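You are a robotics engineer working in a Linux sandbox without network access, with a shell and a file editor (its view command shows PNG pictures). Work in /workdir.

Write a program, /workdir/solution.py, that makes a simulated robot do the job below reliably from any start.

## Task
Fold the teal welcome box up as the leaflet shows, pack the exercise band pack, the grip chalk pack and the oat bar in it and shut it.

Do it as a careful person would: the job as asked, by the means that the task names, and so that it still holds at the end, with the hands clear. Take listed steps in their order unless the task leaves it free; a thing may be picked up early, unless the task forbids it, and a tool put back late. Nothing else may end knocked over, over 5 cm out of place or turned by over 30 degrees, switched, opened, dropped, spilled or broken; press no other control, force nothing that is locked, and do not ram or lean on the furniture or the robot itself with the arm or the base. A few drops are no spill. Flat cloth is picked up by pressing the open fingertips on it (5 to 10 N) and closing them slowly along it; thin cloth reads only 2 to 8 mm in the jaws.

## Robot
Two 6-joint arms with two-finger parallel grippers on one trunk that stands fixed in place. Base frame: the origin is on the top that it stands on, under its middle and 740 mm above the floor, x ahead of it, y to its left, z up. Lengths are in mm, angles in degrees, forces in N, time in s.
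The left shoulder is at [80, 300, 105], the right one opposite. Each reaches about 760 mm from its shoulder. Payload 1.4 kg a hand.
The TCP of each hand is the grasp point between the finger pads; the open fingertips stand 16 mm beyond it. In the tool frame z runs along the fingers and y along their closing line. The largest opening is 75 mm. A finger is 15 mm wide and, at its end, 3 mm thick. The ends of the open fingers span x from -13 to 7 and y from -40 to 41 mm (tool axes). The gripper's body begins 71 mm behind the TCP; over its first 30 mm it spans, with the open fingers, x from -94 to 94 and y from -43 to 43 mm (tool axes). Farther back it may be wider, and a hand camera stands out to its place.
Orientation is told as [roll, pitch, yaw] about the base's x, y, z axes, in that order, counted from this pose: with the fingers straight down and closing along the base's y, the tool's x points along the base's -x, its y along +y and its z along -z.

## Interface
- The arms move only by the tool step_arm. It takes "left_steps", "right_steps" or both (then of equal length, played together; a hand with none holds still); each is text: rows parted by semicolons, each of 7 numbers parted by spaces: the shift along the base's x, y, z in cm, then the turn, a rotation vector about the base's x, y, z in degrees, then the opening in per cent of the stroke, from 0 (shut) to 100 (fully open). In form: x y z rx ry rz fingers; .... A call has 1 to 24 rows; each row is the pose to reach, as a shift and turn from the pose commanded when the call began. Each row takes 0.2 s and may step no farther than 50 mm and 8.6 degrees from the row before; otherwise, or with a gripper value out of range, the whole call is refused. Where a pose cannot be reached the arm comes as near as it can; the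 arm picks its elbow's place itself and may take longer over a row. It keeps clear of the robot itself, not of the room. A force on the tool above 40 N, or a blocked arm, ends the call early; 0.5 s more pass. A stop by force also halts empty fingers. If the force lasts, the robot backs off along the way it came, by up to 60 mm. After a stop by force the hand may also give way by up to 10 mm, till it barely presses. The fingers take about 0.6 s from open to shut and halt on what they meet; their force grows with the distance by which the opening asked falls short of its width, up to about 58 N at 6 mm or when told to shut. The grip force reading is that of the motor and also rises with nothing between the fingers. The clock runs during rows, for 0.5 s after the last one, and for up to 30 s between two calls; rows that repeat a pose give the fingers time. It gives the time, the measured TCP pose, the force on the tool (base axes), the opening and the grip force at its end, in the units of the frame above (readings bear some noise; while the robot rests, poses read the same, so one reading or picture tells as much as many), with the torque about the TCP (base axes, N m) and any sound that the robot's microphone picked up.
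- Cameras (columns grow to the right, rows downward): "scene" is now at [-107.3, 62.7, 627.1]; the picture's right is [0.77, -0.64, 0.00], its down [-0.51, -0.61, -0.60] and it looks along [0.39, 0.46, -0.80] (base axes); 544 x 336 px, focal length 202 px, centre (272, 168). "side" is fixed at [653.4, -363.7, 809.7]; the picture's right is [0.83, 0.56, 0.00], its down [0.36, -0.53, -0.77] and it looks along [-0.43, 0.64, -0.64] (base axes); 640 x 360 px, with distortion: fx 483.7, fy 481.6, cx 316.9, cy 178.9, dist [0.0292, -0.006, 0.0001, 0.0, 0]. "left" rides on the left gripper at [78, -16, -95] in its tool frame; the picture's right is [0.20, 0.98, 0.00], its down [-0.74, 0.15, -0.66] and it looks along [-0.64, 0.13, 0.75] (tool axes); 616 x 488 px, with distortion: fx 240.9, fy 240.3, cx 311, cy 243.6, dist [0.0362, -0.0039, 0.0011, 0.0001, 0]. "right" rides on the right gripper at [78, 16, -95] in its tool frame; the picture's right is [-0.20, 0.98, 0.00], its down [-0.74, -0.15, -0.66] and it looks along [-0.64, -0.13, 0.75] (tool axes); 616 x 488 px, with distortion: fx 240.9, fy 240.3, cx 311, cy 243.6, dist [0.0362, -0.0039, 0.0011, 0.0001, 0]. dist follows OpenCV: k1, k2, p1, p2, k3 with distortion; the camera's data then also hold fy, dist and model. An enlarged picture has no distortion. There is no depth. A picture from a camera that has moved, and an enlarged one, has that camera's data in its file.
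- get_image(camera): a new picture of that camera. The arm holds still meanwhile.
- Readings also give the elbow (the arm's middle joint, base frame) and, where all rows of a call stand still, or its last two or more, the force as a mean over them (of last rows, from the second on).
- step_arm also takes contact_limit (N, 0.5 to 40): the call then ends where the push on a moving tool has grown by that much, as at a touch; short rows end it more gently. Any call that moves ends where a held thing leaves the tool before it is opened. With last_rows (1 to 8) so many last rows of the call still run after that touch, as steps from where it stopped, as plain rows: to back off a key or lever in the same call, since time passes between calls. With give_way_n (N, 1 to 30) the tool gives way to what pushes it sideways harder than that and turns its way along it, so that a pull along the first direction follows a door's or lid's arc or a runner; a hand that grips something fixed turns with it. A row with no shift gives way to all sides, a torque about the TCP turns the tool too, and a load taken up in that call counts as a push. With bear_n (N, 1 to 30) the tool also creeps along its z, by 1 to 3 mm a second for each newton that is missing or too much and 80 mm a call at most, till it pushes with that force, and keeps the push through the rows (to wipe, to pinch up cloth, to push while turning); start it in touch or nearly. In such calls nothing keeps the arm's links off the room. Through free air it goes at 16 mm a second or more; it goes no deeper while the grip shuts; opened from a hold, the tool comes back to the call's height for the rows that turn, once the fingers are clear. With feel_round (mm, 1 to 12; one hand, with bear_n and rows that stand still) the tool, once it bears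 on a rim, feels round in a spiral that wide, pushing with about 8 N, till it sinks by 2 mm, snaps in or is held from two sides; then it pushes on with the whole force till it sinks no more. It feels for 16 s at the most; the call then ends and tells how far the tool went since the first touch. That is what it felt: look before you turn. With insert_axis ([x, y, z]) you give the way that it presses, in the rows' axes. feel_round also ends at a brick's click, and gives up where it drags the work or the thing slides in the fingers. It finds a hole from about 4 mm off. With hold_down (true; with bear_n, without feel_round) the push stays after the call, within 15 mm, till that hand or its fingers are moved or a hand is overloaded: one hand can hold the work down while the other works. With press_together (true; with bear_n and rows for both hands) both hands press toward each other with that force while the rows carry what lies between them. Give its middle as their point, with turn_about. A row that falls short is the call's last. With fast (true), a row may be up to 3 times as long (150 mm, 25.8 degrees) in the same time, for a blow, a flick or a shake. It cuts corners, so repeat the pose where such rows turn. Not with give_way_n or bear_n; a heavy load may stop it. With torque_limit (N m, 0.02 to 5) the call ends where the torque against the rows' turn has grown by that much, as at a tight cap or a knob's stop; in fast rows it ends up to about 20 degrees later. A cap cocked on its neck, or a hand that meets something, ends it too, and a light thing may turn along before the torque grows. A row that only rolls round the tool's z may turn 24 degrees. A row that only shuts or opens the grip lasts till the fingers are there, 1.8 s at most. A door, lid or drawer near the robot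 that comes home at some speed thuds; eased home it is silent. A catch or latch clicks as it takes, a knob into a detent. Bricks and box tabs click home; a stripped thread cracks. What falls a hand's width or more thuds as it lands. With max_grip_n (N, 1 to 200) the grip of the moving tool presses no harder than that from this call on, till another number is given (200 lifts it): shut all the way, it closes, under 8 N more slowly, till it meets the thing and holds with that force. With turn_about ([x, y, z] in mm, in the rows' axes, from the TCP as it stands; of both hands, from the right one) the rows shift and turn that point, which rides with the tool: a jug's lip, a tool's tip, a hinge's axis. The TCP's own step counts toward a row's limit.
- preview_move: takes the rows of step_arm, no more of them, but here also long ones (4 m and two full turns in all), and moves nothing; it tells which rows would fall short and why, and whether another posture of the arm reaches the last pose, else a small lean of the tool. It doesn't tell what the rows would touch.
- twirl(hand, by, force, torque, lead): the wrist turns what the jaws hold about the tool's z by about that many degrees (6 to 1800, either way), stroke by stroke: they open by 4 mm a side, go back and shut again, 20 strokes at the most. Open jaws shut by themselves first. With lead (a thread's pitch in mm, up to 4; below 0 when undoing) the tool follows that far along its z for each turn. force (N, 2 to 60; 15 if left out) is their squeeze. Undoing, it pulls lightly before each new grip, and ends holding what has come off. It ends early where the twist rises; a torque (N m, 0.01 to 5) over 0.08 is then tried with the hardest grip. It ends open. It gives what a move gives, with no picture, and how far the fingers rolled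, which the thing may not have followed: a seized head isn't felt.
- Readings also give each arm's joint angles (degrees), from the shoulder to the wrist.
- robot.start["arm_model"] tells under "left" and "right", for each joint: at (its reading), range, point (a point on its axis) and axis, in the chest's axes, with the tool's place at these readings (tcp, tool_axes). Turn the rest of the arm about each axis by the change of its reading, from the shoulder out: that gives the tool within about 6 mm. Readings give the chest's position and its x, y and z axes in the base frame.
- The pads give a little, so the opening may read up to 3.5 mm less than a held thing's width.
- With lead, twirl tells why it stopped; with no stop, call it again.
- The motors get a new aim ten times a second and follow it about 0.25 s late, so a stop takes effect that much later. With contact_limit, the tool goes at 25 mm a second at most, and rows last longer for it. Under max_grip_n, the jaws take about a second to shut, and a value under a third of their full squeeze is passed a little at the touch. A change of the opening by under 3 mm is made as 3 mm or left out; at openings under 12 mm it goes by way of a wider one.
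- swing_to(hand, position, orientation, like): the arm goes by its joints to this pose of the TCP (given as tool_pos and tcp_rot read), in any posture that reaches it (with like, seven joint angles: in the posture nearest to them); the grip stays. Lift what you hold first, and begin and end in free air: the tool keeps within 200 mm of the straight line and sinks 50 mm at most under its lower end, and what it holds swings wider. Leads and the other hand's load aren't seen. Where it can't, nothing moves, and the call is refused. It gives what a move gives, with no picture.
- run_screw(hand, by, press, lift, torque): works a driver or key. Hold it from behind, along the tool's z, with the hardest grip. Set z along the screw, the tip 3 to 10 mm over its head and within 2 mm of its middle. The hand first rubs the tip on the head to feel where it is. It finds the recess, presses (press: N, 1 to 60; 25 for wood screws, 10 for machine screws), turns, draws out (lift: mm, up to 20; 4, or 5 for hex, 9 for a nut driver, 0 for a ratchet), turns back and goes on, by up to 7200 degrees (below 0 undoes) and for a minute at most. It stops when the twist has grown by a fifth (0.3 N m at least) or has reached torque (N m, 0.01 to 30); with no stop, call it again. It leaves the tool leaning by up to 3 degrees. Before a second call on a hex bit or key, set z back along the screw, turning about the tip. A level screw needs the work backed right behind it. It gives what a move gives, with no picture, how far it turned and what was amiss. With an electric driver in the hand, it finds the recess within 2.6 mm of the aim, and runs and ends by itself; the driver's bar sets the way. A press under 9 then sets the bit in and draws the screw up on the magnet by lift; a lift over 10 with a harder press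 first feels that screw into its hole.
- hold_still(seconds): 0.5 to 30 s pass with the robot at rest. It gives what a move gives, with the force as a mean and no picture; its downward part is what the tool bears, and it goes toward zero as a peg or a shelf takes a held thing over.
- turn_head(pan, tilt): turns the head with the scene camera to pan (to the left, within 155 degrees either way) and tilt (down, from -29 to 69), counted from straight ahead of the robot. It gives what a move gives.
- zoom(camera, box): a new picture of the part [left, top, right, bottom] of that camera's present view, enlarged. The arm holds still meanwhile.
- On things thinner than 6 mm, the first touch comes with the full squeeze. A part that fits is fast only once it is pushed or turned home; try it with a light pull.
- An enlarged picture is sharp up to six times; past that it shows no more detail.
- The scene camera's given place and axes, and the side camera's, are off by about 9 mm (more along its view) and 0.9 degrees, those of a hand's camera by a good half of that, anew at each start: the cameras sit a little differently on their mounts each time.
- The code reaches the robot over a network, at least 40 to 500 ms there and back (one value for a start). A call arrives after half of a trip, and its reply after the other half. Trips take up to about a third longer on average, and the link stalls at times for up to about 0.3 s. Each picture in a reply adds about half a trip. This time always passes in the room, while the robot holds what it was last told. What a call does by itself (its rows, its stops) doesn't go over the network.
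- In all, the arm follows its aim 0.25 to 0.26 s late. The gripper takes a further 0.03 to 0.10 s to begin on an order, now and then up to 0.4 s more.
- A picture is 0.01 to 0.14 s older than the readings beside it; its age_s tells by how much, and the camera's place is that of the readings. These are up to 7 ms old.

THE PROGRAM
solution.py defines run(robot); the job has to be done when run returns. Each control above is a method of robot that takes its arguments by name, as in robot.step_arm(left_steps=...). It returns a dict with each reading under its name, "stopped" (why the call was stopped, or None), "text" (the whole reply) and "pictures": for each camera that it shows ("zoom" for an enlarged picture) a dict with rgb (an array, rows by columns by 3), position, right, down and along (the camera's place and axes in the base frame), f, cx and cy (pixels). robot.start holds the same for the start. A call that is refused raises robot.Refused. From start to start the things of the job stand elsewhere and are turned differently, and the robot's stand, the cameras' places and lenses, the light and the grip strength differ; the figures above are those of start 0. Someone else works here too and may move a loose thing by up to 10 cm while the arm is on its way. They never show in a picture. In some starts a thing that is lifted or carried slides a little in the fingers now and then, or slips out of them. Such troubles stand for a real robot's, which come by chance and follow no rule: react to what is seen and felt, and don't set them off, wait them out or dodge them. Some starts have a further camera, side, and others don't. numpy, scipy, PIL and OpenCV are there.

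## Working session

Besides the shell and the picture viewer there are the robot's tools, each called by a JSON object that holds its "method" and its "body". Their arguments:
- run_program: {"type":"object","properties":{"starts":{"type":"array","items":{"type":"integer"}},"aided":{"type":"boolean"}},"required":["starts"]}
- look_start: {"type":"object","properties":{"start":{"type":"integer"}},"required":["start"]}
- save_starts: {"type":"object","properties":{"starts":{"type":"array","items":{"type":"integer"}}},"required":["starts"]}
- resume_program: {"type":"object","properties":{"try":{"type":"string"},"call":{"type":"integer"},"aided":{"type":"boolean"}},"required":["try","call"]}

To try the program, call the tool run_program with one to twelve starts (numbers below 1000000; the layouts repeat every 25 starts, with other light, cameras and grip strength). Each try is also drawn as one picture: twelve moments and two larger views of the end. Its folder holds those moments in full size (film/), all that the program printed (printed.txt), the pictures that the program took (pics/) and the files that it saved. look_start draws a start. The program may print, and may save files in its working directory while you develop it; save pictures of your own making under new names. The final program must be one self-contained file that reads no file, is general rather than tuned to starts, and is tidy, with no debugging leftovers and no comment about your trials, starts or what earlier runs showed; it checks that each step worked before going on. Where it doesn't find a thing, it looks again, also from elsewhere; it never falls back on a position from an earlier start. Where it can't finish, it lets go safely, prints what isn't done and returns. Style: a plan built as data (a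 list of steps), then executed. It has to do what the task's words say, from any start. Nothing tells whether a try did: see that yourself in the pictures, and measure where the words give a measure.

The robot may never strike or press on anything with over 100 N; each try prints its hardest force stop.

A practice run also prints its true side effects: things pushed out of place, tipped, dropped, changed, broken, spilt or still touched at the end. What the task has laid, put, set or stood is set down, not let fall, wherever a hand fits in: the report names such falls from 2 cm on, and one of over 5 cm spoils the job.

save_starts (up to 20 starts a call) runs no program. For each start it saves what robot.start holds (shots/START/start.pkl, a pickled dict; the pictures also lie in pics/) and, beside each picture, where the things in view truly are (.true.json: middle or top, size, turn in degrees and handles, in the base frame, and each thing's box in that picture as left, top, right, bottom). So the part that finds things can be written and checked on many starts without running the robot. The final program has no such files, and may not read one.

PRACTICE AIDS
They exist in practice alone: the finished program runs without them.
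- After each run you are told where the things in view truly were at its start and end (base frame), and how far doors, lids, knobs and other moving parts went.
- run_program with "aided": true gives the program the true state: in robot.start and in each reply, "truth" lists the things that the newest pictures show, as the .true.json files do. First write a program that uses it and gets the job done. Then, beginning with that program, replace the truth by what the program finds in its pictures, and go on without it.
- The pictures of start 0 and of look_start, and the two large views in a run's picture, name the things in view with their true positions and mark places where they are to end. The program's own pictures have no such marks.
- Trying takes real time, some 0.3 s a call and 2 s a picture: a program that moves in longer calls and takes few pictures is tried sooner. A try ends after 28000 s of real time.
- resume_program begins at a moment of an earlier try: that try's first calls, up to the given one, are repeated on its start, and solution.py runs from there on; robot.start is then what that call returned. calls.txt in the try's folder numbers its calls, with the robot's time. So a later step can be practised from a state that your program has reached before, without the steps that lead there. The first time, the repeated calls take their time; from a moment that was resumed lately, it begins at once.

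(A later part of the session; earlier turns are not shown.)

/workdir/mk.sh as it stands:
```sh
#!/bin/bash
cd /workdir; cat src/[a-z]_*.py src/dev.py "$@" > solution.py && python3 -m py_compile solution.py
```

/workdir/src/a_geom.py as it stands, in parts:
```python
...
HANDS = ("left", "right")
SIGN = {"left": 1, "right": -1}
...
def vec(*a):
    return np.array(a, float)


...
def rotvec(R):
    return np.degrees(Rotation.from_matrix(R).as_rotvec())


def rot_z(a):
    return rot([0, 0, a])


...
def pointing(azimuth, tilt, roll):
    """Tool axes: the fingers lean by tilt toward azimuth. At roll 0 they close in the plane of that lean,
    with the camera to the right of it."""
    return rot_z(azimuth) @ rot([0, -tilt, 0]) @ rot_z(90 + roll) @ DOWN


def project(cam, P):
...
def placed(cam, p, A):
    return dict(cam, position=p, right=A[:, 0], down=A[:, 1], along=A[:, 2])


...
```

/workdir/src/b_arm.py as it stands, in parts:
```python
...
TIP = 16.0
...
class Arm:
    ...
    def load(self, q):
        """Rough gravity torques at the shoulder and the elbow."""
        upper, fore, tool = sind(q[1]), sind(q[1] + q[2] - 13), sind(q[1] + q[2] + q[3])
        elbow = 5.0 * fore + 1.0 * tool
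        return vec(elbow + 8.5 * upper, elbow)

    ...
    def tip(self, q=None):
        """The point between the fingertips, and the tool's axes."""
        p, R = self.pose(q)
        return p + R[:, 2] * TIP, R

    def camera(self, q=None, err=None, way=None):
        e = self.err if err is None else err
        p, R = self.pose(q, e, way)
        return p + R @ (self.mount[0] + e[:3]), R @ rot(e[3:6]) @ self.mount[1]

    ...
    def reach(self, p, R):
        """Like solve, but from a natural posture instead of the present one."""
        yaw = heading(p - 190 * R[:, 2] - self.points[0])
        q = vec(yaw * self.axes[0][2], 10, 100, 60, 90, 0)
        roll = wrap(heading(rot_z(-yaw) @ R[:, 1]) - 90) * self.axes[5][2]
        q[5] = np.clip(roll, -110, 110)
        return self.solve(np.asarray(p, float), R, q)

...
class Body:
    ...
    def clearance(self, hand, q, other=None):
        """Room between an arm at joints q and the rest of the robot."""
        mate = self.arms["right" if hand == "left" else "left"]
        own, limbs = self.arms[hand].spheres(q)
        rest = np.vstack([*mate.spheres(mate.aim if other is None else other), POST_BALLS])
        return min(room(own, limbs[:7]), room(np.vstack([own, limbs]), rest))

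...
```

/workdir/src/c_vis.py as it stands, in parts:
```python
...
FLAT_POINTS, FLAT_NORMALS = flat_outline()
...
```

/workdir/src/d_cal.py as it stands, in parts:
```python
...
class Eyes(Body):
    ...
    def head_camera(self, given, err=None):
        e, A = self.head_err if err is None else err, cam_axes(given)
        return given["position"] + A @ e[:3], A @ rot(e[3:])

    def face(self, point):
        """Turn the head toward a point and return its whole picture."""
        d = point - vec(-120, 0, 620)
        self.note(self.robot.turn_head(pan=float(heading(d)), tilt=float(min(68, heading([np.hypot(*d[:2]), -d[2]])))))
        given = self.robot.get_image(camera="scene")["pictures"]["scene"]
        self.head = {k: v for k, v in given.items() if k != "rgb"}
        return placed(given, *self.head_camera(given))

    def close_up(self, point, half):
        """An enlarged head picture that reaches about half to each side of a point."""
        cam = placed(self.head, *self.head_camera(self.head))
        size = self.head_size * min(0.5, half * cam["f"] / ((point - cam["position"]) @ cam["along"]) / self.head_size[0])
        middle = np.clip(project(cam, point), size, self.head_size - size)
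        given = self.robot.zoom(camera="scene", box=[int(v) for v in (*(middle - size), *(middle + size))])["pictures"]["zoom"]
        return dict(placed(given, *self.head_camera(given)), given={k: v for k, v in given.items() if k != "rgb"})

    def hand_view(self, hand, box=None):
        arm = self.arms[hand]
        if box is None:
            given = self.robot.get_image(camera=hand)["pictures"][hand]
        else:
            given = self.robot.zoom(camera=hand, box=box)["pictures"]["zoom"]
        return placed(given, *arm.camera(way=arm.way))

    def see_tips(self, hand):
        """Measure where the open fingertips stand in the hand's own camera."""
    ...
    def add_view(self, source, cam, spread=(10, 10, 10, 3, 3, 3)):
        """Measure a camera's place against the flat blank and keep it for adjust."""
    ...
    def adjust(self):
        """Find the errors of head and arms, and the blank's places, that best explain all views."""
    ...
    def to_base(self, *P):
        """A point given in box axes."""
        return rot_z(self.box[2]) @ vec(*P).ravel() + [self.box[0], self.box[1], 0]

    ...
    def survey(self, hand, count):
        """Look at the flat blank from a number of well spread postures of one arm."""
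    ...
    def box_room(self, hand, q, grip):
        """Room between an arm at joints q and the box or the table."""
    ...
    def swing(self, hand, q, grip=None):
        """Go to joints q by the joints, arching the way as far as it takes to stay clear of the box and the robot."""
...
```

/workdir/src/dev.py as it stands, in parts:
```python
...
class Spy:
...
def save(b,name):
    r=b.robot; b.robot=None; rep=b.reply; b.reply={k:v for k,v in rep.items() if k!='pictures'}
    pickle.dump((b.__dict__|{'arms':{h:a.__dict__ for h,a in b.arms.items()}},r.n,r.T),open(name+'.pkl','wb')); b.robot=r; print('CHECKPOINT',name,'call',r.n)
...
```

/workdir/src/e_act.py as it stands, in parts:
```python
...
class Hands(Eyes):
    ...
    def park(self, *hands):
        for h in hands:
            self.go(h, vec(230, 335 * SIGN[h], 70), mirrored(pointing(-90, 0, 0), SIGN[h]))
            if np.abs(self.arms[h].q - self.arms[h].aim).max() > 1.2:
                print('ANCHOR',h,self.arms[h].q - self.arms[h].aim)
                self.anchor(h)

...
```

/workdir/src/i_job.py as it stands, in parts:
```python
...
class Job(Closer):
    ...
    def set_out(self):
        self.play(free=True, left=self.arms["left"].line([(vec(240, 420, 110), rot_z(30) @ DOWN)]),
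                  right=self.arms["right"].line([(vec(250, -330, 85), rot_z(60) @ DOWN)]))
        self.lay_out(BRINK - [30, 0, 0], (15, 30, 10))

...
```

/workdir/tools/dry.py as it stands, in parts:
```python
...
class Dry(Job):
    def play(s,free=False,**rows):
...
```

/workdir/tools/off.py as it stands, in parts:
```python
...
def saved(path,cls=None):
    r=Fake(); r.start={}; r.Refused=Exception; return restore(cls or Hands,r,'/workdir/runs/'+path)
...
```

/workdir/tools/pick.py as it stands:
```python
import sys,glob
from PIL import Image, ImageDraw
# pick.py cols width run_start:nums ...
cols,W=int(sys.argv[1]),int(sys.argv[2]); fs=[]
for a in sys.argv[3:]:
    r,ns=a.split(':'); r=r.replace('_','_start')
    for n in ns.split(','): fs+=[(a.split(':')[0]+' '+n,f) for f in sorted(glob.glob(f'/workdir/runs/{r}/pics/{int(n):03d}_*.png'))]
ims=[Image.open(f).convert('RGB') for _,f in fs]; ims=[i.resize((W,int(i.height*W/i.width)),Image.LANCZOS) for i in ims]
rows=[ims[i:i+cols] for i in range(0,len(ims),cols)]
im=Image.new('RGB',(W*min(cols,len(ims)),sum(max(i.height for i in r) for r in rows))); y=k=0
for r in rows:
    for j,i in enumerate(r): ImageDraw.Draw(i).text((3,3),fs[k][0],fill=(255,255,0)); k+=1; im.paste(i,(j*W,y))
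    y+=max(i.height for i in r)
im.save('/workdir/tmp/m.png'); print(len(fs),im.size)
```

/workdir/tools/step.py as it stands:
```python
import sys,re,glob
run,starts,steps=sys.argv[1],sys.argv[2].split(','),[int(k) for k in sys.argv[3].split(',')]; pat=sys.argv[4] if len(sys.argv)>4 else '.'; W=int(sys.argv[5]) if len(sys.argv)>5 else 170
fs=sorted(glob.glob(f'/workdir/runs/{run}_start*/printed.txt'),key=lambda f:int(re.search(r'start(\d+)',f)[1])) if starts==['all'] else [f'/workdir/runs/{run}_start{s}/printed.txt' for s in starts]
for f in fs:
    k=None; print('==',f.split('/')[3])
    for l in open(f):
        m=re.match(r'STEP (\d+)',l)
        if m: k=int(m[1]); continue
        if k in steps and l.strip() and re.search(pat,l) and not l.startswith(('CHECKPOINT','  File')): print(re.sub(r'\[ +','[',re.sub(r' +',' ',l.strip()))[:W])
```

View /workdir/tmp/m.png

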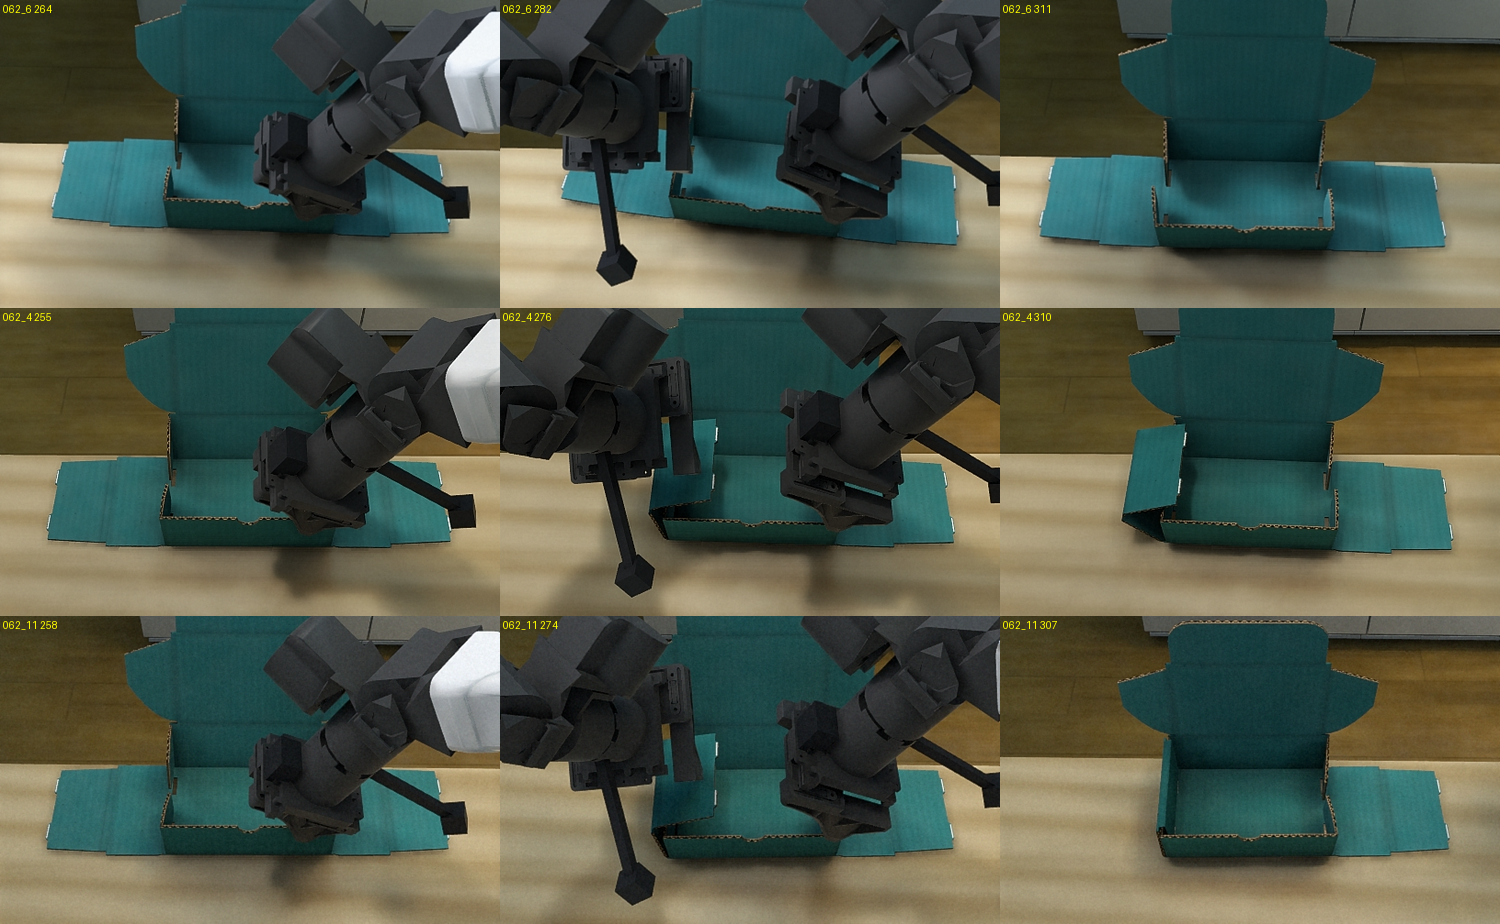

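```bash
cd /workdir && python3 tools/step.py 062 1,3,8,9 6,7 'roll 1[4-8]|squeeze|press|SOUND|STOP|under|down' 70 | tr '\n' ';' | sed 's/==/\n==/g; s/stopped in row . //g'; echo; python3 tools/step.py 062 all 1 '^\[|^tips|^[0-9]' 200
```

```text
== 062_start1;under #216 l[-17.8 198.4 4. ] F[1.2 3.3 0.9] g0.0;down #218 l[-17. 197.8 3.8] F[1.7 4.4 1.1] g0.0;roll 149 #241 l[-7.9 72.4 18.3] F[-0.6 1.7 2.1] g35.3;STOP call 242 (left hand): the held thing left the to;roll 164 #244 l[-5.6 78.4 14.5] F[-2.7 1. 5.6] g22.0;roll 180 #245 l[-5.9 83.3 13.5] F[-2.9 2.5 4.1] g11.0;squeeze 0 #246 l[-5.8 83.7 13.8] F[0.4 2.8 1.2] g8.4;SOUND 254 heard: click, click;press #256 l[-3.1 79.8 58.6] F[-1.6 -1.9 20.3] g0.0;STOP call 271 (right hand): the force on the tool pas;under #271 r[-20. 199.9 7.8] F[-1.3 -1. -0.5] g0.0;down #273 r[-22.1 204.2 5.9] F[-2.2 -2.6 0. ] g0.0;roll 149 #283 r[-11.8 76.5 16.8] F[-0.6 1. -0.4] g35.7;roll 164 #284 r[-10. 80.6 14.7] F[-1.7 -2.7 6.4] g22.4;roll 180 #285 r[-9.9 85.2 14.2] F[-2. 2.5 4.6] g10.6;squeeze 0 #286 r[-10.4 86.1 13.7] F[-1.5 3.1 2.2] g8.4;SOUND 294 heard: click, click;press #299 r[-5.4 82.5 57.2] F[-2.8 -0.5 23.2] g0.0;
== 062_start3;under #213 l[-19.1 199.9 4.8] F[2.3 5.9 1.7] g0.0;down #215 l[-18.7 199.2 4.7] F[1.7 5.6 0.6] g0.0;roll 149 #237 l[-7.3 74.4 17.4] F[-0.2 2. 0.5] g35.4;roll 164 #238 l[-4.6 80.1 11.4] F[0.7 -3.3 1. ] g22.1;roll 180 #239 l[-6.4 85.7 10.1] F[1.4 -1.8 -0.1] g9.7;squeeze 0 #240 l[-6.8 86. 10.8] F[-1.3 3.2 0.1] g8.5;SOUND 250 heard: click, click;press #252 l[-1.7 81.2 59.8] F[-1.1 0. 17.7] g0.0;under #265 r[-18. 196.6 6.3] F[2.9 1.1 -1.4] g0.0;down #267 r[-14. 196. 4.9] F[2.8 3.9 -0.4] g0.0;roll 149 #279 r[-7.3 71.1 18.9] F[-1. 3. 1.7] g35.4;roll 164 #280 r[-6.1 77.5 17.8] F[-2.3 -1.5 5.4] g20.0;roll 180 #281 r[-4.4 81.2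 15.5] F[-0.7 1.1 1.4] g10.6;squeeze 0 #282 r[-5.5 82.3 15.3] F[-0.7 3. 0.9] g8.5;SOUND 293 heard: click, click;press #295 r[-2.3 82. 59.2] F[-1.8 -0.1 17.8] g0.0;
== 062_start8;under #228 l[-18.5 198.9 5.4] F[2.1 2.5 -0.4] g0.0;down #230 l[-16. 198.2 3.6] F[2.2 3. -0.4] g0.0;roll 149 #252 l[-6.6 77.3 18.1] F[-1.2 2.8 0. ] g33.7;STOP call 253 (left hand): the held thing left the to;roll 164 #255 l[-4.4 81.7 16.6] F[-2.3 1.9 6.6] g21.7;roll 180 #256 l[-4.3 86.7 15.9] F[-3.8 2.7 3.8] g10.1;squeeze 0 #257 l[-4.4 87.5 15.4] F[-2.6 4.1 1.8] g8.5;SOUND 267 heard: click, click;press #269 l[-4. 85. 56.9] F[-2.9 -1.4 19.2] g0.0;under #284 r[-20.2 195.8 5.1] F[2.5 2. -0.9] g0.0;down #286 r[-16.2 195.4 3.4] F[2.4 2.6 -0.8] g0.0;roll 149 #296 r[-6.7 68.3 22.8] F[0.2 2.5 0.9] g35.3;roll 164 #297 r[-5.7 73.9 19.7] F[-1.6 -2. 4.9] g22.9;roll 180 #298 r[-6.5 77. 19.6] F[-2. 3.1 4.9] g14.4;squeeze 0 #299 r[-5.1 81. 19.2] F[-0.4 1.3 3.4] g8.7;SOUND 310 heard: click, click;press #312 r[-3.2 82.6 60. ] F[0.1 -0.7 19.3] g0.0;
== 062_start9;under #223 l[-19.4 197.7 3. ] F[2.2 2.3 -0.7] g0.0;down #225 l[-16.5 197.1 2.7] F[2.4 5.3 0.2] g0.0;roll 149 #246 l[-7.9 74.4 16.8] F[-0.4 2.3 0.5] g36.2;roll 164 #247 l[-6.5 80.5 15.3] F[-1.5 -0.9 5.7] g20.2;roll 180 #248 l[-6.7 83.9 14. ] F[-2.7 3.5 5.4] g10.6;squeeze 0 #249 l[-7. 84.9 13.7] F[-1.1 5.1 1.8] g8.5;SOUND 260 heard: click, click;press #262 l[-6.9 80. 58.4] F[-0.1 0.3 18.8] g0.0;under #276 r[-16. 197.1 5.6] F[1.8 1.3 -0.9] g0.0;down #278 r[-11.7 196.3 4.5] F[2.7 4. 0.6] g0.0;roll 149 #288 r[-8.2 74.2 18.3] F[-0. 1.9 0.5] g35.4;STOP call 289 (right hand): the held thing left the t;roll 164 #291 r[-8.3 79.5 9.7] F[-0.9 8.4 6.1] g19.8;roll 180 #292 r[-7.9 85.2 7.3] F[0.5 -1.4 0.6] g9.8;squeeze 0 #293 r[-9.8 86.7 6.7] F[-0.3 3.5 0.8] g8.3;SOUND 304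 heard: click, click;press #306 r[-8.1 82. 57.9] F[0.4 -0.2 18.8] g0.0;
== 062_start1
tips True
tips True
[269.2 36.4 -98.9] box 280,36,2 y-99 t0
[306.6 32.9 -90.5] box 318,32,2 y-91 t0
[306.6 32.9 -90.5]
[-0.3 -2.9 -0.2 0.4 -0. 0.1]
[-1.3 -1.8 5.4 0. 0. -0.1 -0. 1. -0.3 2. -0. 1.6 -2.8 0.6 -4.4 -0.1 -1.3 0. -0.2 -0.2 -0.2 -0.5 0. 0.5 0. 0.1]
[-7.6 -3.8 1. -0.3 -0.4 0.3 0.8 0.8 0. -0.3 0.9 1.2 -8. -2. 0.2 0.2 -0.9 0.1 0.2 0.1 0.6 0.7 0.2 0.2 0.1 -0. ]
19
106.17853587981901
== 062_start2
tips True
tips True
[287. 32.8 -92.1] box 289,31,2 y-92 t0
[301. 34.5 -90.3] box 304,33,2 y-90 t0
[301. 34.5 -90.3]
[0.3 -1.4 9.9 -0.2 -0.2 0.3]
[10.8 -8.9 -10. -0.4 0.5 -1.1 0.6 1. 1.1 0.3 -0.2 -2.3 -5.9 1.8 -0.9 -0.8 1.1 -0. -1.8 -0.1 -0.5 2.3 0.7 0.3 -0. 0. ]
[0.4 4.3 1.3 0.1 -0.3 1.1 1.7 0.7 1.2 -0.3 1.4 3.9 -0.3 -2.3 -1.3 1. -1.2 0.1 0.6 0.8 -0.1 0.8 0.4 0.8 0.1 -0. ]
20
469.7517588879098
== 062_start3
tips True
tips True
[285.5 46.5 -94.8] box 284,47,2 y-95 t0
[304.8 37.4 -89. ] box 305,38,2 y-90 t0
[304.8 37.4 -89. ]
[13.7 -13.9 9.7 0. -0.3 -0.1]
[5.3 -0.4 0.1 -0.6 -0.5 -1.4 -0.3 -0.2 -0.4 -0.6 -0.8 0.3 -6.6 0.1 -0.6 0.3 0.2 0. 0. -1.1 0.1 1.3 1.5 0.6 0.1 0.2]
[-1.5 1.6 -6. 0.9 -0.1 0.2 -0.8 0.6 1.2 -2.9 0.9 -0.7 -11.1 4.8 -2.5 1.2 -0.6 -0.1 1.1 -0.2 -1.1 0.6 0.9 0.3 0.1 0.1]
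19
277.4547226665314
== 062_start4
tips True
tips True
[270.9 37.8 -90.7] box 272,44,2 y-90 t0
[300.7 37.4 -88.2] box 303,45,2 y-87 t0
[300.7 37.4 -88.2]
[-4.6 -2.5 0.1 -0.5 -1. 0.5]
[3.4 -3.1 0.2 -0.2 0.2 -0.1 0.3 -0.2 0.9 -4.1 -2.1 0.4 -10. 0.1 1.2 0.8 -0.7 -0. -0.2 -0.2 0. 0.1 0.2 0.3 0.1 0.2]
[-1.3 3.5 2.7 0.3 -0. 0.1 -0.3 0.3 0.4 1. 1.8 2.1 -2.2 -3.8 -2.1 0.5 0.1 -0. -0. 0.1 -0.6 -0.3 0.1 0.1 -0. 0. ]
20
111.00808479933897
== 062_start5
tips True
tips True
[274.2 39.2 -92. ] box 289,40,2 y-92 t0
[304.7 37. -88.6] box 319,38,2 y-88 t0
[304.7 37. -88.6]
[3.5 0.8 7.4 -1.1 -0.1 -0.8]
[-0. 1.5 -0.6 -0.2 0.1 -0.4 1.3 0.3 0.3 1.8 0.6 -1.1 -4.8 0.8 -3.4 0. -0.7 -0.1 -0.7 0.2 -0.7 0.1 0.2 0.9 -0.1 -0.1]
[3.9 -1.4 -4.1 1.2 0.3 1.1 -0.8 0.9 0.5 2.5 -0.3 -4.4 -5.5 1.2 -2.5 0.4 -0.4 -0.1 0.5 0.2 0.3 0.8 1.2 0.3 0. 0.1]
20
329.8716825730196
== 062_start6
tips True
tips True
[277.7 37.3 -93.5] box 286,41,2 y-93 t0
[305.5 32.7 -89.9] box 314,36,2 y-89 t0
[305.5 32.7 -89.9]
[-9.2 0.6 -1.8 -0.8 0.6 0.1]
[4. -1.7 -4. -0.3 1.4 -0.4 -0.1 -1.5 1.8 1.4 2.5 3.3 -1.4 -0.6 -0.2 -0.2 2.6 0. 0.1 1.4 0.2 1. 0.7 0.6 -0.1 -0.1]
[-5.8 -4.2 5. -0. 0.1 -0.2 1.4 -0.2 0.1 2.1 -1.2 -1.2 -0.6 -5.9 -2.5 -0.1 0.1 0.1 0.3 0.2 -0.1 0.1 -0.1 0. 0. 0.1]
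19
351.9285979338868
== 062_start7
tips False
tips True
[277.2 33.8 -91.7] box 281,33,2 y-91 t0
[305. 33.5 -89.7] box 310,33,2 y-89 t0
[305. 33.5 -89.7]
[-2.7 -5.7 -21. -0.7 -0.7 0.6]
[-0.4 1.2 -16.9 -0.6 0.5 -0. 0.5 -2.5 2.5 0. -0.9 0.1 -4.2 -0.7 -6.9 0.8 1.7 -0. -1.5 1.3 -1.5 0.6 0.9 1.4 -0.1 0.2]
[1.1 4.6 0.6 0.1 -0.1 -0.1 1.2 0.7 0.5 -0.5 -1.2 -0.1 -3.5 -1.6 0.4 0.6 -1. 0.1 -0.1 -0.1 0.8 1.4 -0.6 0.7 0.1 -0.2]
20
328.83677877006426
== 062_start8
tips True
tips True
[277.2 35.2 -92.7] box 287,30,2 y-94 t0
[300.8 36.1 -88.6] box 312,30,2 y-90 t0
[300.8 36.1 -88.6]
[7.4 3.2 11.6 -0.8 -0.2 0. ]
[-2.9 3.2 6.1 0.2 0.7 0.1 -1.5 1.1 1. 3.5 -1.7 -1.4 2.6 1.3 -1.7 0.2 -1.2 0.1 -0.2 0. -0.2 0.2 0.5 0.3 -0. -0.4]
[-2.2 0.1 -1.9 0.7 -0.3 0.7 0.9 0.6 -0.2 -1. -0.8 -2.4 -10.2 3. -1.9 0.5 -0.4 0.1 0.2 0.3 -0.2 -0.1 0.5 0.4 0. 0.1]
20
166.97695846254538
== 062_start9
tips True
tips True
[259.8 16.6 -97.1] box 267,18,2 y-97 t0
[301.4 36.3 -90.1] box 309,38,2 y-89 t0
[301.4 36.3 -90.1]
[-0.1 2.7 -8.6 -0.4 0.4 0.1]
[7.4 5.4 3.5 -0.7 -0.1 -0.4 0.3 0.4 -0.2 0.1 -1.8 -4. -5.1 1.4 -0.9 0.4 -0.3 -0. -0.3 0.3 0.1 0.4 0.1 0.2 0. -0. ]
[-4.6 3.5 2.7 0.2 0.3 0.2 -0.4 0.3 -0. 3.8 0.5 1. 5.5 -1.4 -3.1 -0.2 -0.5 -0. 0.1 0.5 0.5 0.5 0.2 0.2 -0. 0. ]
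17
109.154752041798
== 062_start11
tips True
tips True
[268.3 21.5 -94.2] box 274,25,2 y-93 t0
[303.5 37.4 -88.5] box 310,41,2 y-88 t0
[303.5 37.4 -88.5]
[6. -3.6 -7.8 -0.3 1. 0.1]
[3.4 -3.9 -0.4 -0.2 0.8 -0.3 0.3 -0.1 -0.8 -2.5 -2.8 1.2 -16.2 5.5 0.2 0.8 0.3 -0. -0.4 0.5 0.5 0. 0.1 0.1 0. 0.1]
[0.5 -1.6 -1.4 0. -0.1 0.1 -0.3 -0.2 0.4 3.8 1.6 1.2 6.4 -1.5 -4.2 0.2 -0.4 -0. 0.5 0.1 0.1 -0.3 -0.2 -0. 0.1 0.1]
20
94.95689517020273
```

```bash
cd /workdir && cat > tmp/res.py <<'E'
exec(open('/workdir/tools/off.py').read())
for s in (1,2,3,5,6,7):
    b=saved(f'062_start{s}/s1.pkl',Job); fit=b.adjust(); r=fit.fun; n=6+52
    print('start',s,'prior',round(float((r[:n]**2).sum())),'tips',r[n+6*len(b.views):])
    out=[]
    for i,(source,state,k,p,A,w) in enumerate(b.views):
        at,axes=b.head_camera(state) if source=='scene' else b.arms[source].camera(state[0],None,state[1])
        R=rot_z(-b.places[k][2]); dp=R@(at-[*b.places[k][:2],0])-p; turn=rotvec(R@axes@A.T)
        if source!='scene':
            a=b.arms[source]; tip=R@(a.tip(state[0])[0]-at); dt=dp+np.cross(np.radians(turn),tip)
        else: dt=dp
        out.append('%s %d %s'%(source[0],(r[n+6*i:n+6*i+6]**2).sum(),np.round(dt).astype(int)))
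    print('  ',' '.join(out))
E
python3 tmp/res.py; python3 tools/pick.py 4 380 062_2:54,56 062_7:54,56 062_5:54,56 062_6:54,56; ls runs/062_start{2,5,7}/pics/05*zoom.png
```

```text
start 1 prior 28 tips [ 0.4 -0.9  0.2 -0.3  1.6 -0.5 -2.1 -0.4]
   s 50 [-7  2  5] s 18 [-4 -1  2] s 3 [ 0 -1 -1] l 3 [0 0 0] l 4 [1 0 0] l 14 [-1  0  0] l 10 [0 1 0] l 8 [ 0 -1  0] l 24 [ 0  0 -1] l 8 [-1  1  0] r 2 [1 1 0] r 11 [-2  0  0] r 4 [ 0 -1 -1] r 17 [0 1 0] r 14 [1 0 0] r 4 [0 0 0] r 9 [-1  1  1] s 2 [ 0 -1 -1] s 8 [ 1 -1 -1]
start 2 prior 93 tips [-4.9 -1.5 -0.6 -1.9  3.4 -1.3 -1.3 -0.6]
   s 26 [-4  2  1] s 66 [-6  1  6] s 26 [-4 -1  1] s 3 [-1 -1 -1] l 179 [-1 -1 -7] l 217 [ 1 -3 -6] l 70 [ 1 -2  3] l 170 [-2 -1  2] l 72 [-1  2  0] l 28 [ 0  2 -1] l 359 [ 7  5 -1] r 13 [ 2 -1 -1] r 26 [-2  0  0] r 71 [-1 -1  0] r 5 [0 1 0] r 7 [1 0 1] r 16 [ 1  0 -1] r 144 [-1  0 -1] s 4 [-1 -1 -1] s 3 [ 0 -1 -1]
start 3 prior 83 tips [-0.4 -0.6 -2.9 -2.6  0.2 -0.7 -0.  -1.1]
   s 45 [-6  2  4] s 44 [-5 -1  4] s 3 [-1 -1 -1] l 22 [ 1 -1  0] l 30 [ 0  0 -2] l 12 [ 0 -1  1] l 35 [-1 -1 -1] l 39 [0 2 0] l 29 [2 1 0] l 14 [1 1 1] r 55 [0 0 0] r 74 [-2  0 -1] r 139 [2 2 0] r 12 [0 0 1] r 72 [ 4  1 -2] r 20 [ 1 -2  0] r 36 [-1  0  0] s 2 [ 0 -1 -1] s 11 [ 1 -2 -2]
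start 5 prior 67 tips [-0.9 -0.9  0.1 -0.4  1.6 -1.7  0.9 -1.2]
   s 66 [-7  2  6] s 65 [-6  0  6] s 7 [-2 -1  0] s 8 [ 0 -2 -2] l 12 [ 0 -1 -1] l 20 [ 1 -1 -1] l 119 [-1  0 -1] l 60 [-3  0  0] l 28 [1 1 1] l 268 [6 0 0] l 4 [0 0 0] r 15 [-1 -1  2] r 64 [-2 -1 -1] r 50 [-1  1  0] r 57 [0 1 0] r 7 [0 0 1] r 40 [ 1  1 -2] r 76 [ 1  0 -2] s 5 [-1 -2 -1] s 15 [ 1 -2 -3]
start 6 prior 61 tips [-0.7 -1.2  0.3 -0.6  0.4 -0.4 -1.8 -0.6]
   s 33 [-5  0  3] s 105 [-8 -2  6] s 2 [-1 -1  0] s 4 [ 1 -1 -1] l 50 [-1 -1 -4] l 21 [-2 -1 -1] l 242 [ 3 -1  7] l 105 [ 1 -2  1] l 269 [-1  9  0] l 426 [ 2 12 -1] r 8 [ 0  0 -1] r 16 [-1  2 -1] r 2 [1 0 0] r 21 [ 1 -1  0] r 6 [ 0 -1  1] r 16 [0 1 0] r 4 [-1  1  1] s 2 [-1 -1 -1] s 12 [ 1 -2 -2]
start 7 prior 113 tips [ 0.3  0.2 -1.4 -0.4]
   s 103 [-10   1   6] s 86 [-8 -2  5] s 3 [-1 -1  0] s 3 [ 1 -1 -1] l 79 [-4  0 -3] l 13 [0 0 0] l 187 [ 0 -2  4] l 112 [ 3 -1  1] l 17 [-1  0  0] l 51 [-1  4 -1] l 31 [ 1  1 -2] r 7 [1 1 0] r 82 [-2 -1 -1] r 26 [ 2 -1  1] r 10 [-2  0  0] r 10 [1 0 0] r 32 [-1  3  1] r 10 [ 0  1 -1] s 3 [ 0 -1 -1] s 10 [ 1 -2 -2]
3 (1140, 301)
runs/062_start2/pics/051_zoom.png
runs/062_start2/pics/053_zoom.png
runs/062_start2/pics/055_zoom.png
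runs/062_start5/pics/051_zoom.png
runs/062_start5/pics/053_zoom.png
runs/062_start5/pics/055_zoom.png
runs/062_start7/pics/051_zoom.png
runs/062_start7/pics/053_zoom.png
```

```bash
cd /workdir && cat > tmp/res2.py <<'E'
exec(open('/workdir/tools/off.py').read())
ims=[]
for s in (6,2):
    b=saved(f'062_start{s}/s1.pkl',Job); a=b.arms['left']
    fs=sorted(glob.glob(f'/workdir/runs/062_start{s}/pics/0[5-9]?_left.png')); vs=[v for v in b.views if v[0]=='left']
    for f,(source,state,k,p,A,w) in zip(fs,vs):
        rgb=np.array(Image.open(f).convert('RGB')); cam=placed(a.lens,p,A)
        at,axes=a.camera(state[0],None,state[1]); R=rot_z(-b.places[k][2])
        print(s,f[-12:],np.round(state[0]).astype(int),np.round(state[1],1),'dp',R@(at-[*b.places[k][:2],0])-p,'turn',rotvec(R@axes@A.T),'age',json.load(open(f[:-4]+'.json')).get('age_s'))
        for u in project(cam,FLAT_POINTS): cv2.circle(rgb,tuple(np.round(np.clip(u,-999,999)-.5).astype(int)),1,(255,0,0),-1)
        ims.append(rgb[:400])
ims=ims[:7]+ims[7:8]
Image.fromarray(np.vstack([np.hstack(ims[:4]),np.hstack(ims[4:8])])).resize((1848,600)).save('/workdir/tmp/m.png')
E
python3 tmp/res2.py
```

```text
6 059_left.png [ 46  -4 114  52  58  -6] [ 1.  1. -1. -1. -1.  1.] dp [-0.5 -1.4 -3. ] turn [-0.   0.4  0.1] age 0.03
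6 061_left.png [ 54  30  73  77  65 -45] [ 1.  1. -1.  1.  1. -1.] dp [-1.8 -0.1 -1.4] turn [-0.3 -0.1 -0.1] age 0.03
6 064_left.png [ 88  32  77  80 117 -25] [1. 1. 1. 1. 1. 1.] dp [ 3.2 -0.1  7.4] turn [-0.6 -0.1  0.2] age 0.051
6 066_left.png [ 79 -15 126  65 108 -63] [-1. -1.  1. -1. -1. -1.] dp [ 0.2 -4.4  0.5] turn [ 0.7 -0.3  0.7] age 0.026
6 068_left.png [ 73 -16 159  -1 129 -74] [-1. -1.  1. -1.  1. -1.] dp [-1.   8.8  0.3] turn [ 0.3  0.2 -0.4] age 0.02
6 071_left.png [ 62  -4 115  39 127  31] [-1.  1. -1.  1. -1.  1.] dp [-1.1 12.5  1.4] turn [-0.9 -0.3 -1.1] age 0.023
2 058_left.png [ 45  -4 113  52  58  -8] [ 1.  1. -1. -1. -1.  1.] dp [-0.3 -2.4 -6.4] turn [0.4 0.5 0.3] age 0.093
2 061_left.png [ 53  31  71  77  65 -45] [ 1.  1. -1.  1.  1. -1.] dp [-0.3 -3.3 -6.9] turn [-0.2 -0.4  0.4] age 0.102
2 063_left.png [ 86  32  77  79 117 -25] [1. 1. 1. 1. 1. 1.] dp [0.5 0.2 3.2] turn [-0.6 -0.  -0.5] age 0.099
2 066_left.png [ 77 -13 125  64 108 -64] [-1. -1.  1. -1. -1. -1.] dp [-1.  -4.   3.1] turn [0.6 0.4 1.1] age 0.087
2 068_left.png [ 71 -15 158  -3 128 -74] [-1. -1.  1. -1.  1. -1.] dp [-1.   4.   0.7] turn [-0.1  0.2 -0.7] age 0.094
2 072_left.png [ 61 -18 146   2  93  58] [-1.   1.   1.  -1.  -1.   0.7] dp [-0.1  2.5 -0.3] turn [-0.2 -0.  -0.2] age 0.085
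2 074_left.png [ 69  -4 115  57 117  92] [ 1.  1. -1.  1.  1.  1.] dp [ 1.9  2.9 -0.3] turn [ 0.1 -0.9 -2. ] age 0.097
```

View /workdir/tmp/m.png

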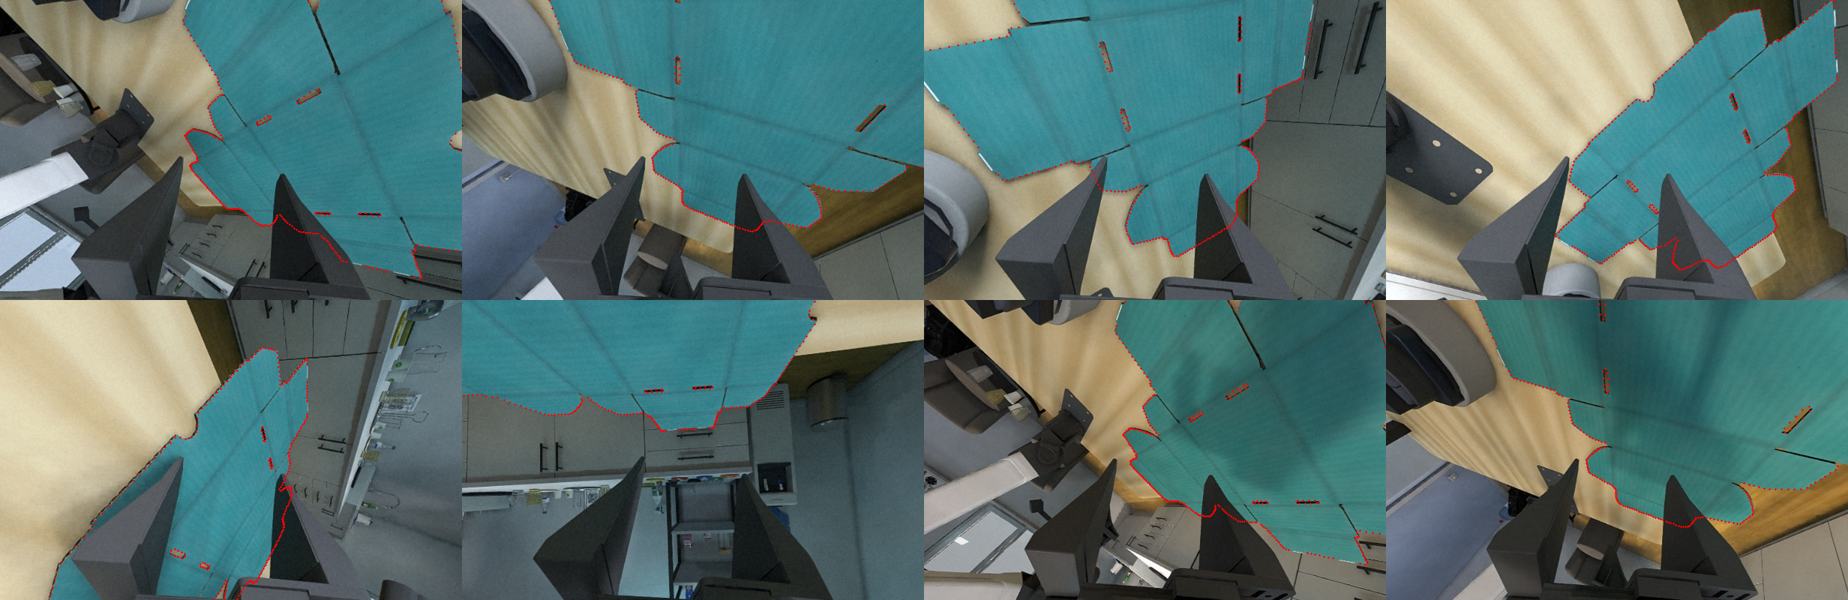

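```bash
cd /workdir
cat > exp/calib.py <<'E'
def wide(self, hand, count):
    arm, rng = self.arms[hand], np.random.default_rng(SIGN[hand] + 7)
    outline = FLAT_POINTS @ rot_z(self.box[2]).T + [*self.box[:2], 0]
    good = []
    for _ in range(3000):
        p = vec(*rng.uniform([170, -130, 45], [340, 190, 170])) * [1, SIGN[hand], 1]
        R = pointing(rng.uniform(-190, 40) * SIGN[hand], rng.uniform(0, 62), rng.uniform(-180, 180))
        cam = placed(arm.lens, p + R @ arm.mount[0], R @ arm.mount[1])
        u, v = project(cam, outline).T
        if ((u > 0) & (u < 2 * cam["cx"]) & (v > 0) & (v < cam["cy"] + 15)).sum() < 130 or cam["position"][2] < 100:
            continue
        q, miss = arm.reach(p + R[:, 2] * TIP, R)
        if miss < 0.5 and np.minimum(q - arm.lo, arm.hi - q).min() > 3 and self.clearance(hand, q) > 35 and self.box_room(hand, q, 100) > 30:
            good.append(q)
        if len(good) >= 130:
            break
    chosen = [good[0]]
    while len(chosen) < count:
        chosen.append(max(good, key=lambda q: min(np.linalg.norm((q - c) * [1.5, 1.5, 1, 1.5, 1.5, 0.7]) for c in chosen)))
    k = 0
    while chosen:
        q = chosen.pop(int(np.argmin([np.abs(c - arm.aim).max() for c in chosen])))
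        try: self.swing(hand, q)
        except Trouble: continue
        self.add_view(hand, self.hand_view(hand)); k += 1
        if k % 6 == 0:
            d = -arm.way * 2.5
            self.play(left=[(arm.aim + d, 100, np.zeros(3))]) if hand == 'left' else self.play(right=[(arm.aim + d, 100, np.zeros(3))])
            self.add_view(hand, self.hand_view(hand))
            self.see_tips(hand)
def run(robot):
    b = Job(Spy(robot)); b.set_out()
    for h in HANDS:
        b.play(**{h: [(b.arms[h].aim, 100, np.zeros(3))] * 3}); print('tips', b.see_tips(h))
    for h in HANDS:
        b.survey(h, 7); b.park(h)
    save(b, 'cal7')
    for h in HANDS:
        wide(b, h, 40); b.park(h)
    for P in ((300, 0), (300, 200), (150, 300), (300, -200), (450, 0), (200, 0), (200, -250)):
        b.face(vec(*P, 0)); b.add_view("scene", b.close_up(b.to_base(50, 0, 0), 330))
    save(b, 'dense'); print(' ' * 3000, len(b.views), len(b.tips), b.robot.T['box'])
E
./mk.sh exp/calib.py
```

```text
(no output)
```

{"method": "run_program", "body": {"starts": [2,3,5,6,7,12], "aided": true}}

```text
start 2: the program ran to its end; ended at 481 s after 298 calls; force stops 0; side effects: none; picture: runs/063_start2/film.png
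truly, at the start (base frame, mm): teal welcome box middle [234.0, 227.0, 2.0], turned 75.0 degrees; exercise band pack middle [53.0, 546.0, 17.0], turned 121.0 degrees; teal welcome box inside top [230.0, 228.0, 3.0], turned 75.0 degrees; grip chalk pack middle [133.0, 587.0, 17.0], turned 117.0 degrees; oat bar middle [209.0, 626.0, 16.0], turned 114.0 degrees; teal welcome box right front ear middle [341.0, 310.0, 2.0], turned to -0.0 degrees (shut 90.0, open 0.0); teal welcome box front wall middle [314.0, 205.0, 2.0], turned to 0.0 degrees (shut 90.0, open 0.0); teal welcome box right outer wall middle [265.0, 340.0, 2.0], turned to -0.0 degrees (shut 90.0, open 0.0); teal welcome box right wall top middle [274.0, 372.0, 2.0], turned to 0.0 degrees (shut 90.0, open 0.0); teal welcome box right inner wall middle [282.0, 402.0, 2.0], turned to 0.0 degrees (shut 90.0, open 0.0); teal welcome box right back ear middle [184.0, 353.0, 2.0], turned to 0.0 degrees (shut 90.0, open 0.0); teal welcome box left front ear middle [284.0, 101.0, 2.0], turned to -0.0 degrees (shut 90.0, open 0.0); teal welcome box back wall middle [154.0, 249.0, 2.0], turned to -0.0 degrees (shut 90.0, open 0.0); teal welcome box left outer wall middle [203.0, 114.0, 2.0], turned to -0.0 degrees (shut 90.0, open 0.0); teal welcome box left wall top middle [194.0, 82.0, 2.0], turned to 0.0 degrees (shut 90.0, open 0.0); teal welcome box right lid wing middle [101.0, 365.0, 2.0], turned to 0.0 degrees (shut 90.0, open 0.0)
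truly, at the end (base frame, mm): teal welcome box middle [285.0, 31.0, 2.0], turned 178.0 degrees; exercise band pack middle [53.0, 546.0, 17.0], turned 121.0 degrees; teal welcome box inside top [285.0, 27.0, 3.0], turned 178.0 degrees; grip chalk pack middle [133.0, 587.0, 17.0], turned 117.0 degrees; oat bar middle [209.0, 626.0, 16.0], turned 114.0 degrees; teal welcome box tuck flap middle [278.0, -211.0, 2.0], turned to 0.0 degrees (shut 90.0, open 0.0); teal welcome box lid middle [280.0, -133.0, 2.0], turned to 0.0 degrees (shut 90.0, open 0.0); teal welcome box right lid wing middle [182.0, -131.0, 2.0], turned to 0.2 degrees (shut 90.0, open 0.0); teal welcome box right front ear middle [179.0, 116.0, 2.0], turned to 0.0 degrees (shut 90.0, open 0.0); teal welcome box front wall middle [288.0, 114.0, 2.0], turned to 0.0 degrees (shut 90.0, open 0.0); teal welcome box left lid wing middle [379.0, -137.0, 2.0], turned to 0.2 degrees (shut 90.0, open 0.0); welcome box board middle [138.0, 589.0, 4.0], turned 117.0 degrees; teal welcome box left front ear middle [397.0, 109.0, 2.0], turned to 0.3 degrees (shut 90.0, open 0.0); teal welcome box back wall middle [283.0, -52.0, 2.0], turned to -0.0 degrees (shut 90.0, open 0.0); teal welcome box right back ear middle [174.0, -47.0, 2.0], turned to 0.3 degrees (shut 90.0, open 0.0); teal welcome box right outer wall middle [168.0, 35.0, 2.0], turned to 0.0 degrees (shut 90.0, open 0.0)
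truly, parts that move: teal welcome box right front ear turns from 90 (shut) to 0 (open) degrees: -0 at the start, -0 to -0 on the way, 0 at the end; teal welcome box front wall turns from 90 (shut) to 0 (open) degrees: 0 at the start, 0 to 0.1 on the way, 0 at the end; teal welcome box right outer wall turns from 90 (shut) to 0 (open) degrees: -0 at the start, -0 to 0.1 on the way, 0 at the end; teal welcome box right wall top turns from 90 (shut) to 0 (open) degrees: 0 at the start, 0 to 0 on the way, 0 at the end; teal welcome box right inner wall turns from 90 (shut) to 0 (open) degrees: 0 at the start, 0 to 0 on the way, 0 at the end; teal welcome box right back ear turns from 90 (shut) to 0 (open) degrees: 0 at the start, 0 to 0.3 on the way, 0.3 at the end; teal welcome box left front ear turns from 90 (shut) to 0 (open) degrees: -0 at the start, -0 to 0.3 on the way, 0.3 at the end; teal welcome box back wall turns from 90 (shut) to 0 (open) degrees: -0 at the start, -0.1 to -0 on the way, -0 at the end
                                                                                                                                                                                                                                                                                                                                                                                                                                                                                                                                                                                                                                                                                                                                                                                                                                                                                                                                                                                                                                                                                                                                                                                                                                                                                                                                                                                                                            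                                                                                                                                                                                                                                                                                                                                                                                                                                                                                                                                                                                                                                                                                                                                                                                                                                                                                                                                                                                                                       117 7 {'name': 'teal welcome box', 'centre': [285.0, 31.0, 2.0], 'size': [176.0, 108.0, 3.0], 'yaw': 178.0, 'tilt': 0, 'foot_top_z': [0.0, 3.0]}

start 3: the program ran to its end; ended at 491 s after 286 calls; force stops 0; side effects: none; picture: runs/063_start3/film.png
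truly, at the start (base frame, mm): teal welcome box middle [229.0, 235.0, 2.0], turned 101.0 degrees; exercise band pack middle [30.0, 503.0, 17.0], turned 116.0 degrees; teal welcome box inside top [225.0, 234.0, 3.0], turned 101.0 degrees; grip chalk pack middle [113.0, 537.0, 17.0], turned 112.0 degrees; oat bar middle [192.0, 569.0, 16.0], turned 109.0 degrees; teal welcome box front wall middle [310.0, 251.0, 2.0], turned to 0.0 degrees (shut 90.0, open 0.0); teal welcome box right front ear middle [288.0, 358.0, 2.0], turned to -0.0 degrees (shut 90.0, open 0.0); teal welcome box left front ear middle [330.0, 144.0, 2.0], turned to -0.0 degrees (shut 90.0, open 0.0); teal welcome box right outer wall middle [206.0, 351.0, 2.0], turned to -0.0 degrees (shut 90.0, open 0.0); teal welcome box right wall top middle [200.0, 382.0, 2.0], turned to 0.0 degrees (shut 90.0, open 0.0); teal welcome box left outer wall middle [252.0, 120.0, 2.0], turned to -0.0 degrees (shut 90.0, open 0.0); teal welcome box right inner wall middle [194.0, 413.0, 2.0], turned to 0.0 degrees (shut 90.0, open 0.0); teal welcome box left wall top middle [258.0, 88.0, 2.0], turned to 0.0 degrees (shut 90.0, open 0.0); teal welcome box back wall middle [148.0, 219.0, 2.0], turned to -0.0 degrees (shut 90.0, open 0.0); teal welcome box left inner wall middle [264.0, 57.0, 2.0], turned to 0.0 degrees (shut 90.0, open 0.0); teal welcome box right back ear middle [128.0, 326.0, 2.0], turned to 0.0 degrees (shut 90.0, open 0.0)
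truly, at the end (base frame, mm): teal welcome box middle [285.0, 48.0, 2.0], turned 175.0 degrees; exercise band pack middle [30.0, 503.0, 17.0], turned 116.0 degrees; teal welcome box inside top [284.0, 44.0, 3.0], turned 175.0 degrees; grip chalk pack middle [113.0, 537.0, 17.0], turned 112.0 degrees; oat bar middle [192.0, 569.0, 16.0], turned 109.0 degrees; teal welcome box tuck flap middle [263.0, -193.0, 2.0], turned to 0.3 degrees (shut 90.0, open 0.0); teal welcome box right front ear middle [184.0, 139.0, 2.0], turned to 0.2 degrees (shut 90.0, open 0.0); teal welcome box front wall middle [292.0, 130.0, 2.0], turned to 0.2 degrees (shut 90.0, open 0.0); teal welcome box lid middle [270.0, -116.0, 2.0], turned to 0.0 degrees (shut 90.0, open 0.0); welcome box board middle [118.0, 539.0, 4.0], turned 112.0 degrees; teal welcome box right lid wing middle [172.0, -108.0, 2.0], turned to 0.2 degrees (shut 90.0, open 0.0); teal welcome box left lid wing middle [367.0, -126.0, 2.0], turned to 0.4 degrees (shut 90.0, open 0.0); teal welcome box left front ear middle [400.0, 119.0, 2.0], turned to 0.4 degrees (shut 90.0, open 0.0); teal welcome box right outer wall middle [168.0, 58.0, 2.0], turned to 0.0 degrees (shut 90.0, open 0.0); teal welcome box right wall top middle [135.0, 61.0, 2.0], turned to 0.0 degrees (shut 90.0, open 0.0); teal welcome box right inner wall middle [104.0, 64.0, 2.0], turned to 0.0 degrees (shut 90.0, open 0.0)
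truly, parts that move: teal welcome box front wall turns from 90 (shut) to 0 (open) degrees: 0 at the start, 0 to 0.3 on the way, 0.2 at the end; teal welcome box right front ear turns from 90 (shut) to 0 (open) degrees: -0 at the start, -0 to 0.2 on the way, 0.2 at the end; teal welcome box left front ear turns from 90 (shut) to 0 (open) degrees: -0 at the start, -0 to 0.4 on the way, 0.4 at the end; teal welcome box right outer wall turns from 90 (shut) to 0 (open) degrees: -0 at the start, -0 to 0.1 on the way, 0 at the end; teal welcome box right wall top turns from 90 (shut) to 0 (open) degrees: 0 at the start, 0 to 0 on the way, 0 at the end; teal welcome box left outer wall turns from 90 (shut) to 0 (open) degrees: -0 at the start, -0.2 to 0.1 on the way, -0.2 at the end; teal welcome box right inner wall turns from 90 (shut) to 0 (open) degrees: 0 at the start, 0 to 0 on the way, 0 at the end; teal welcome box left wall top turns from 90 (shut) to 0 (open) degrees: 0 at the start, 0 to 0 on the way, -0 at the end
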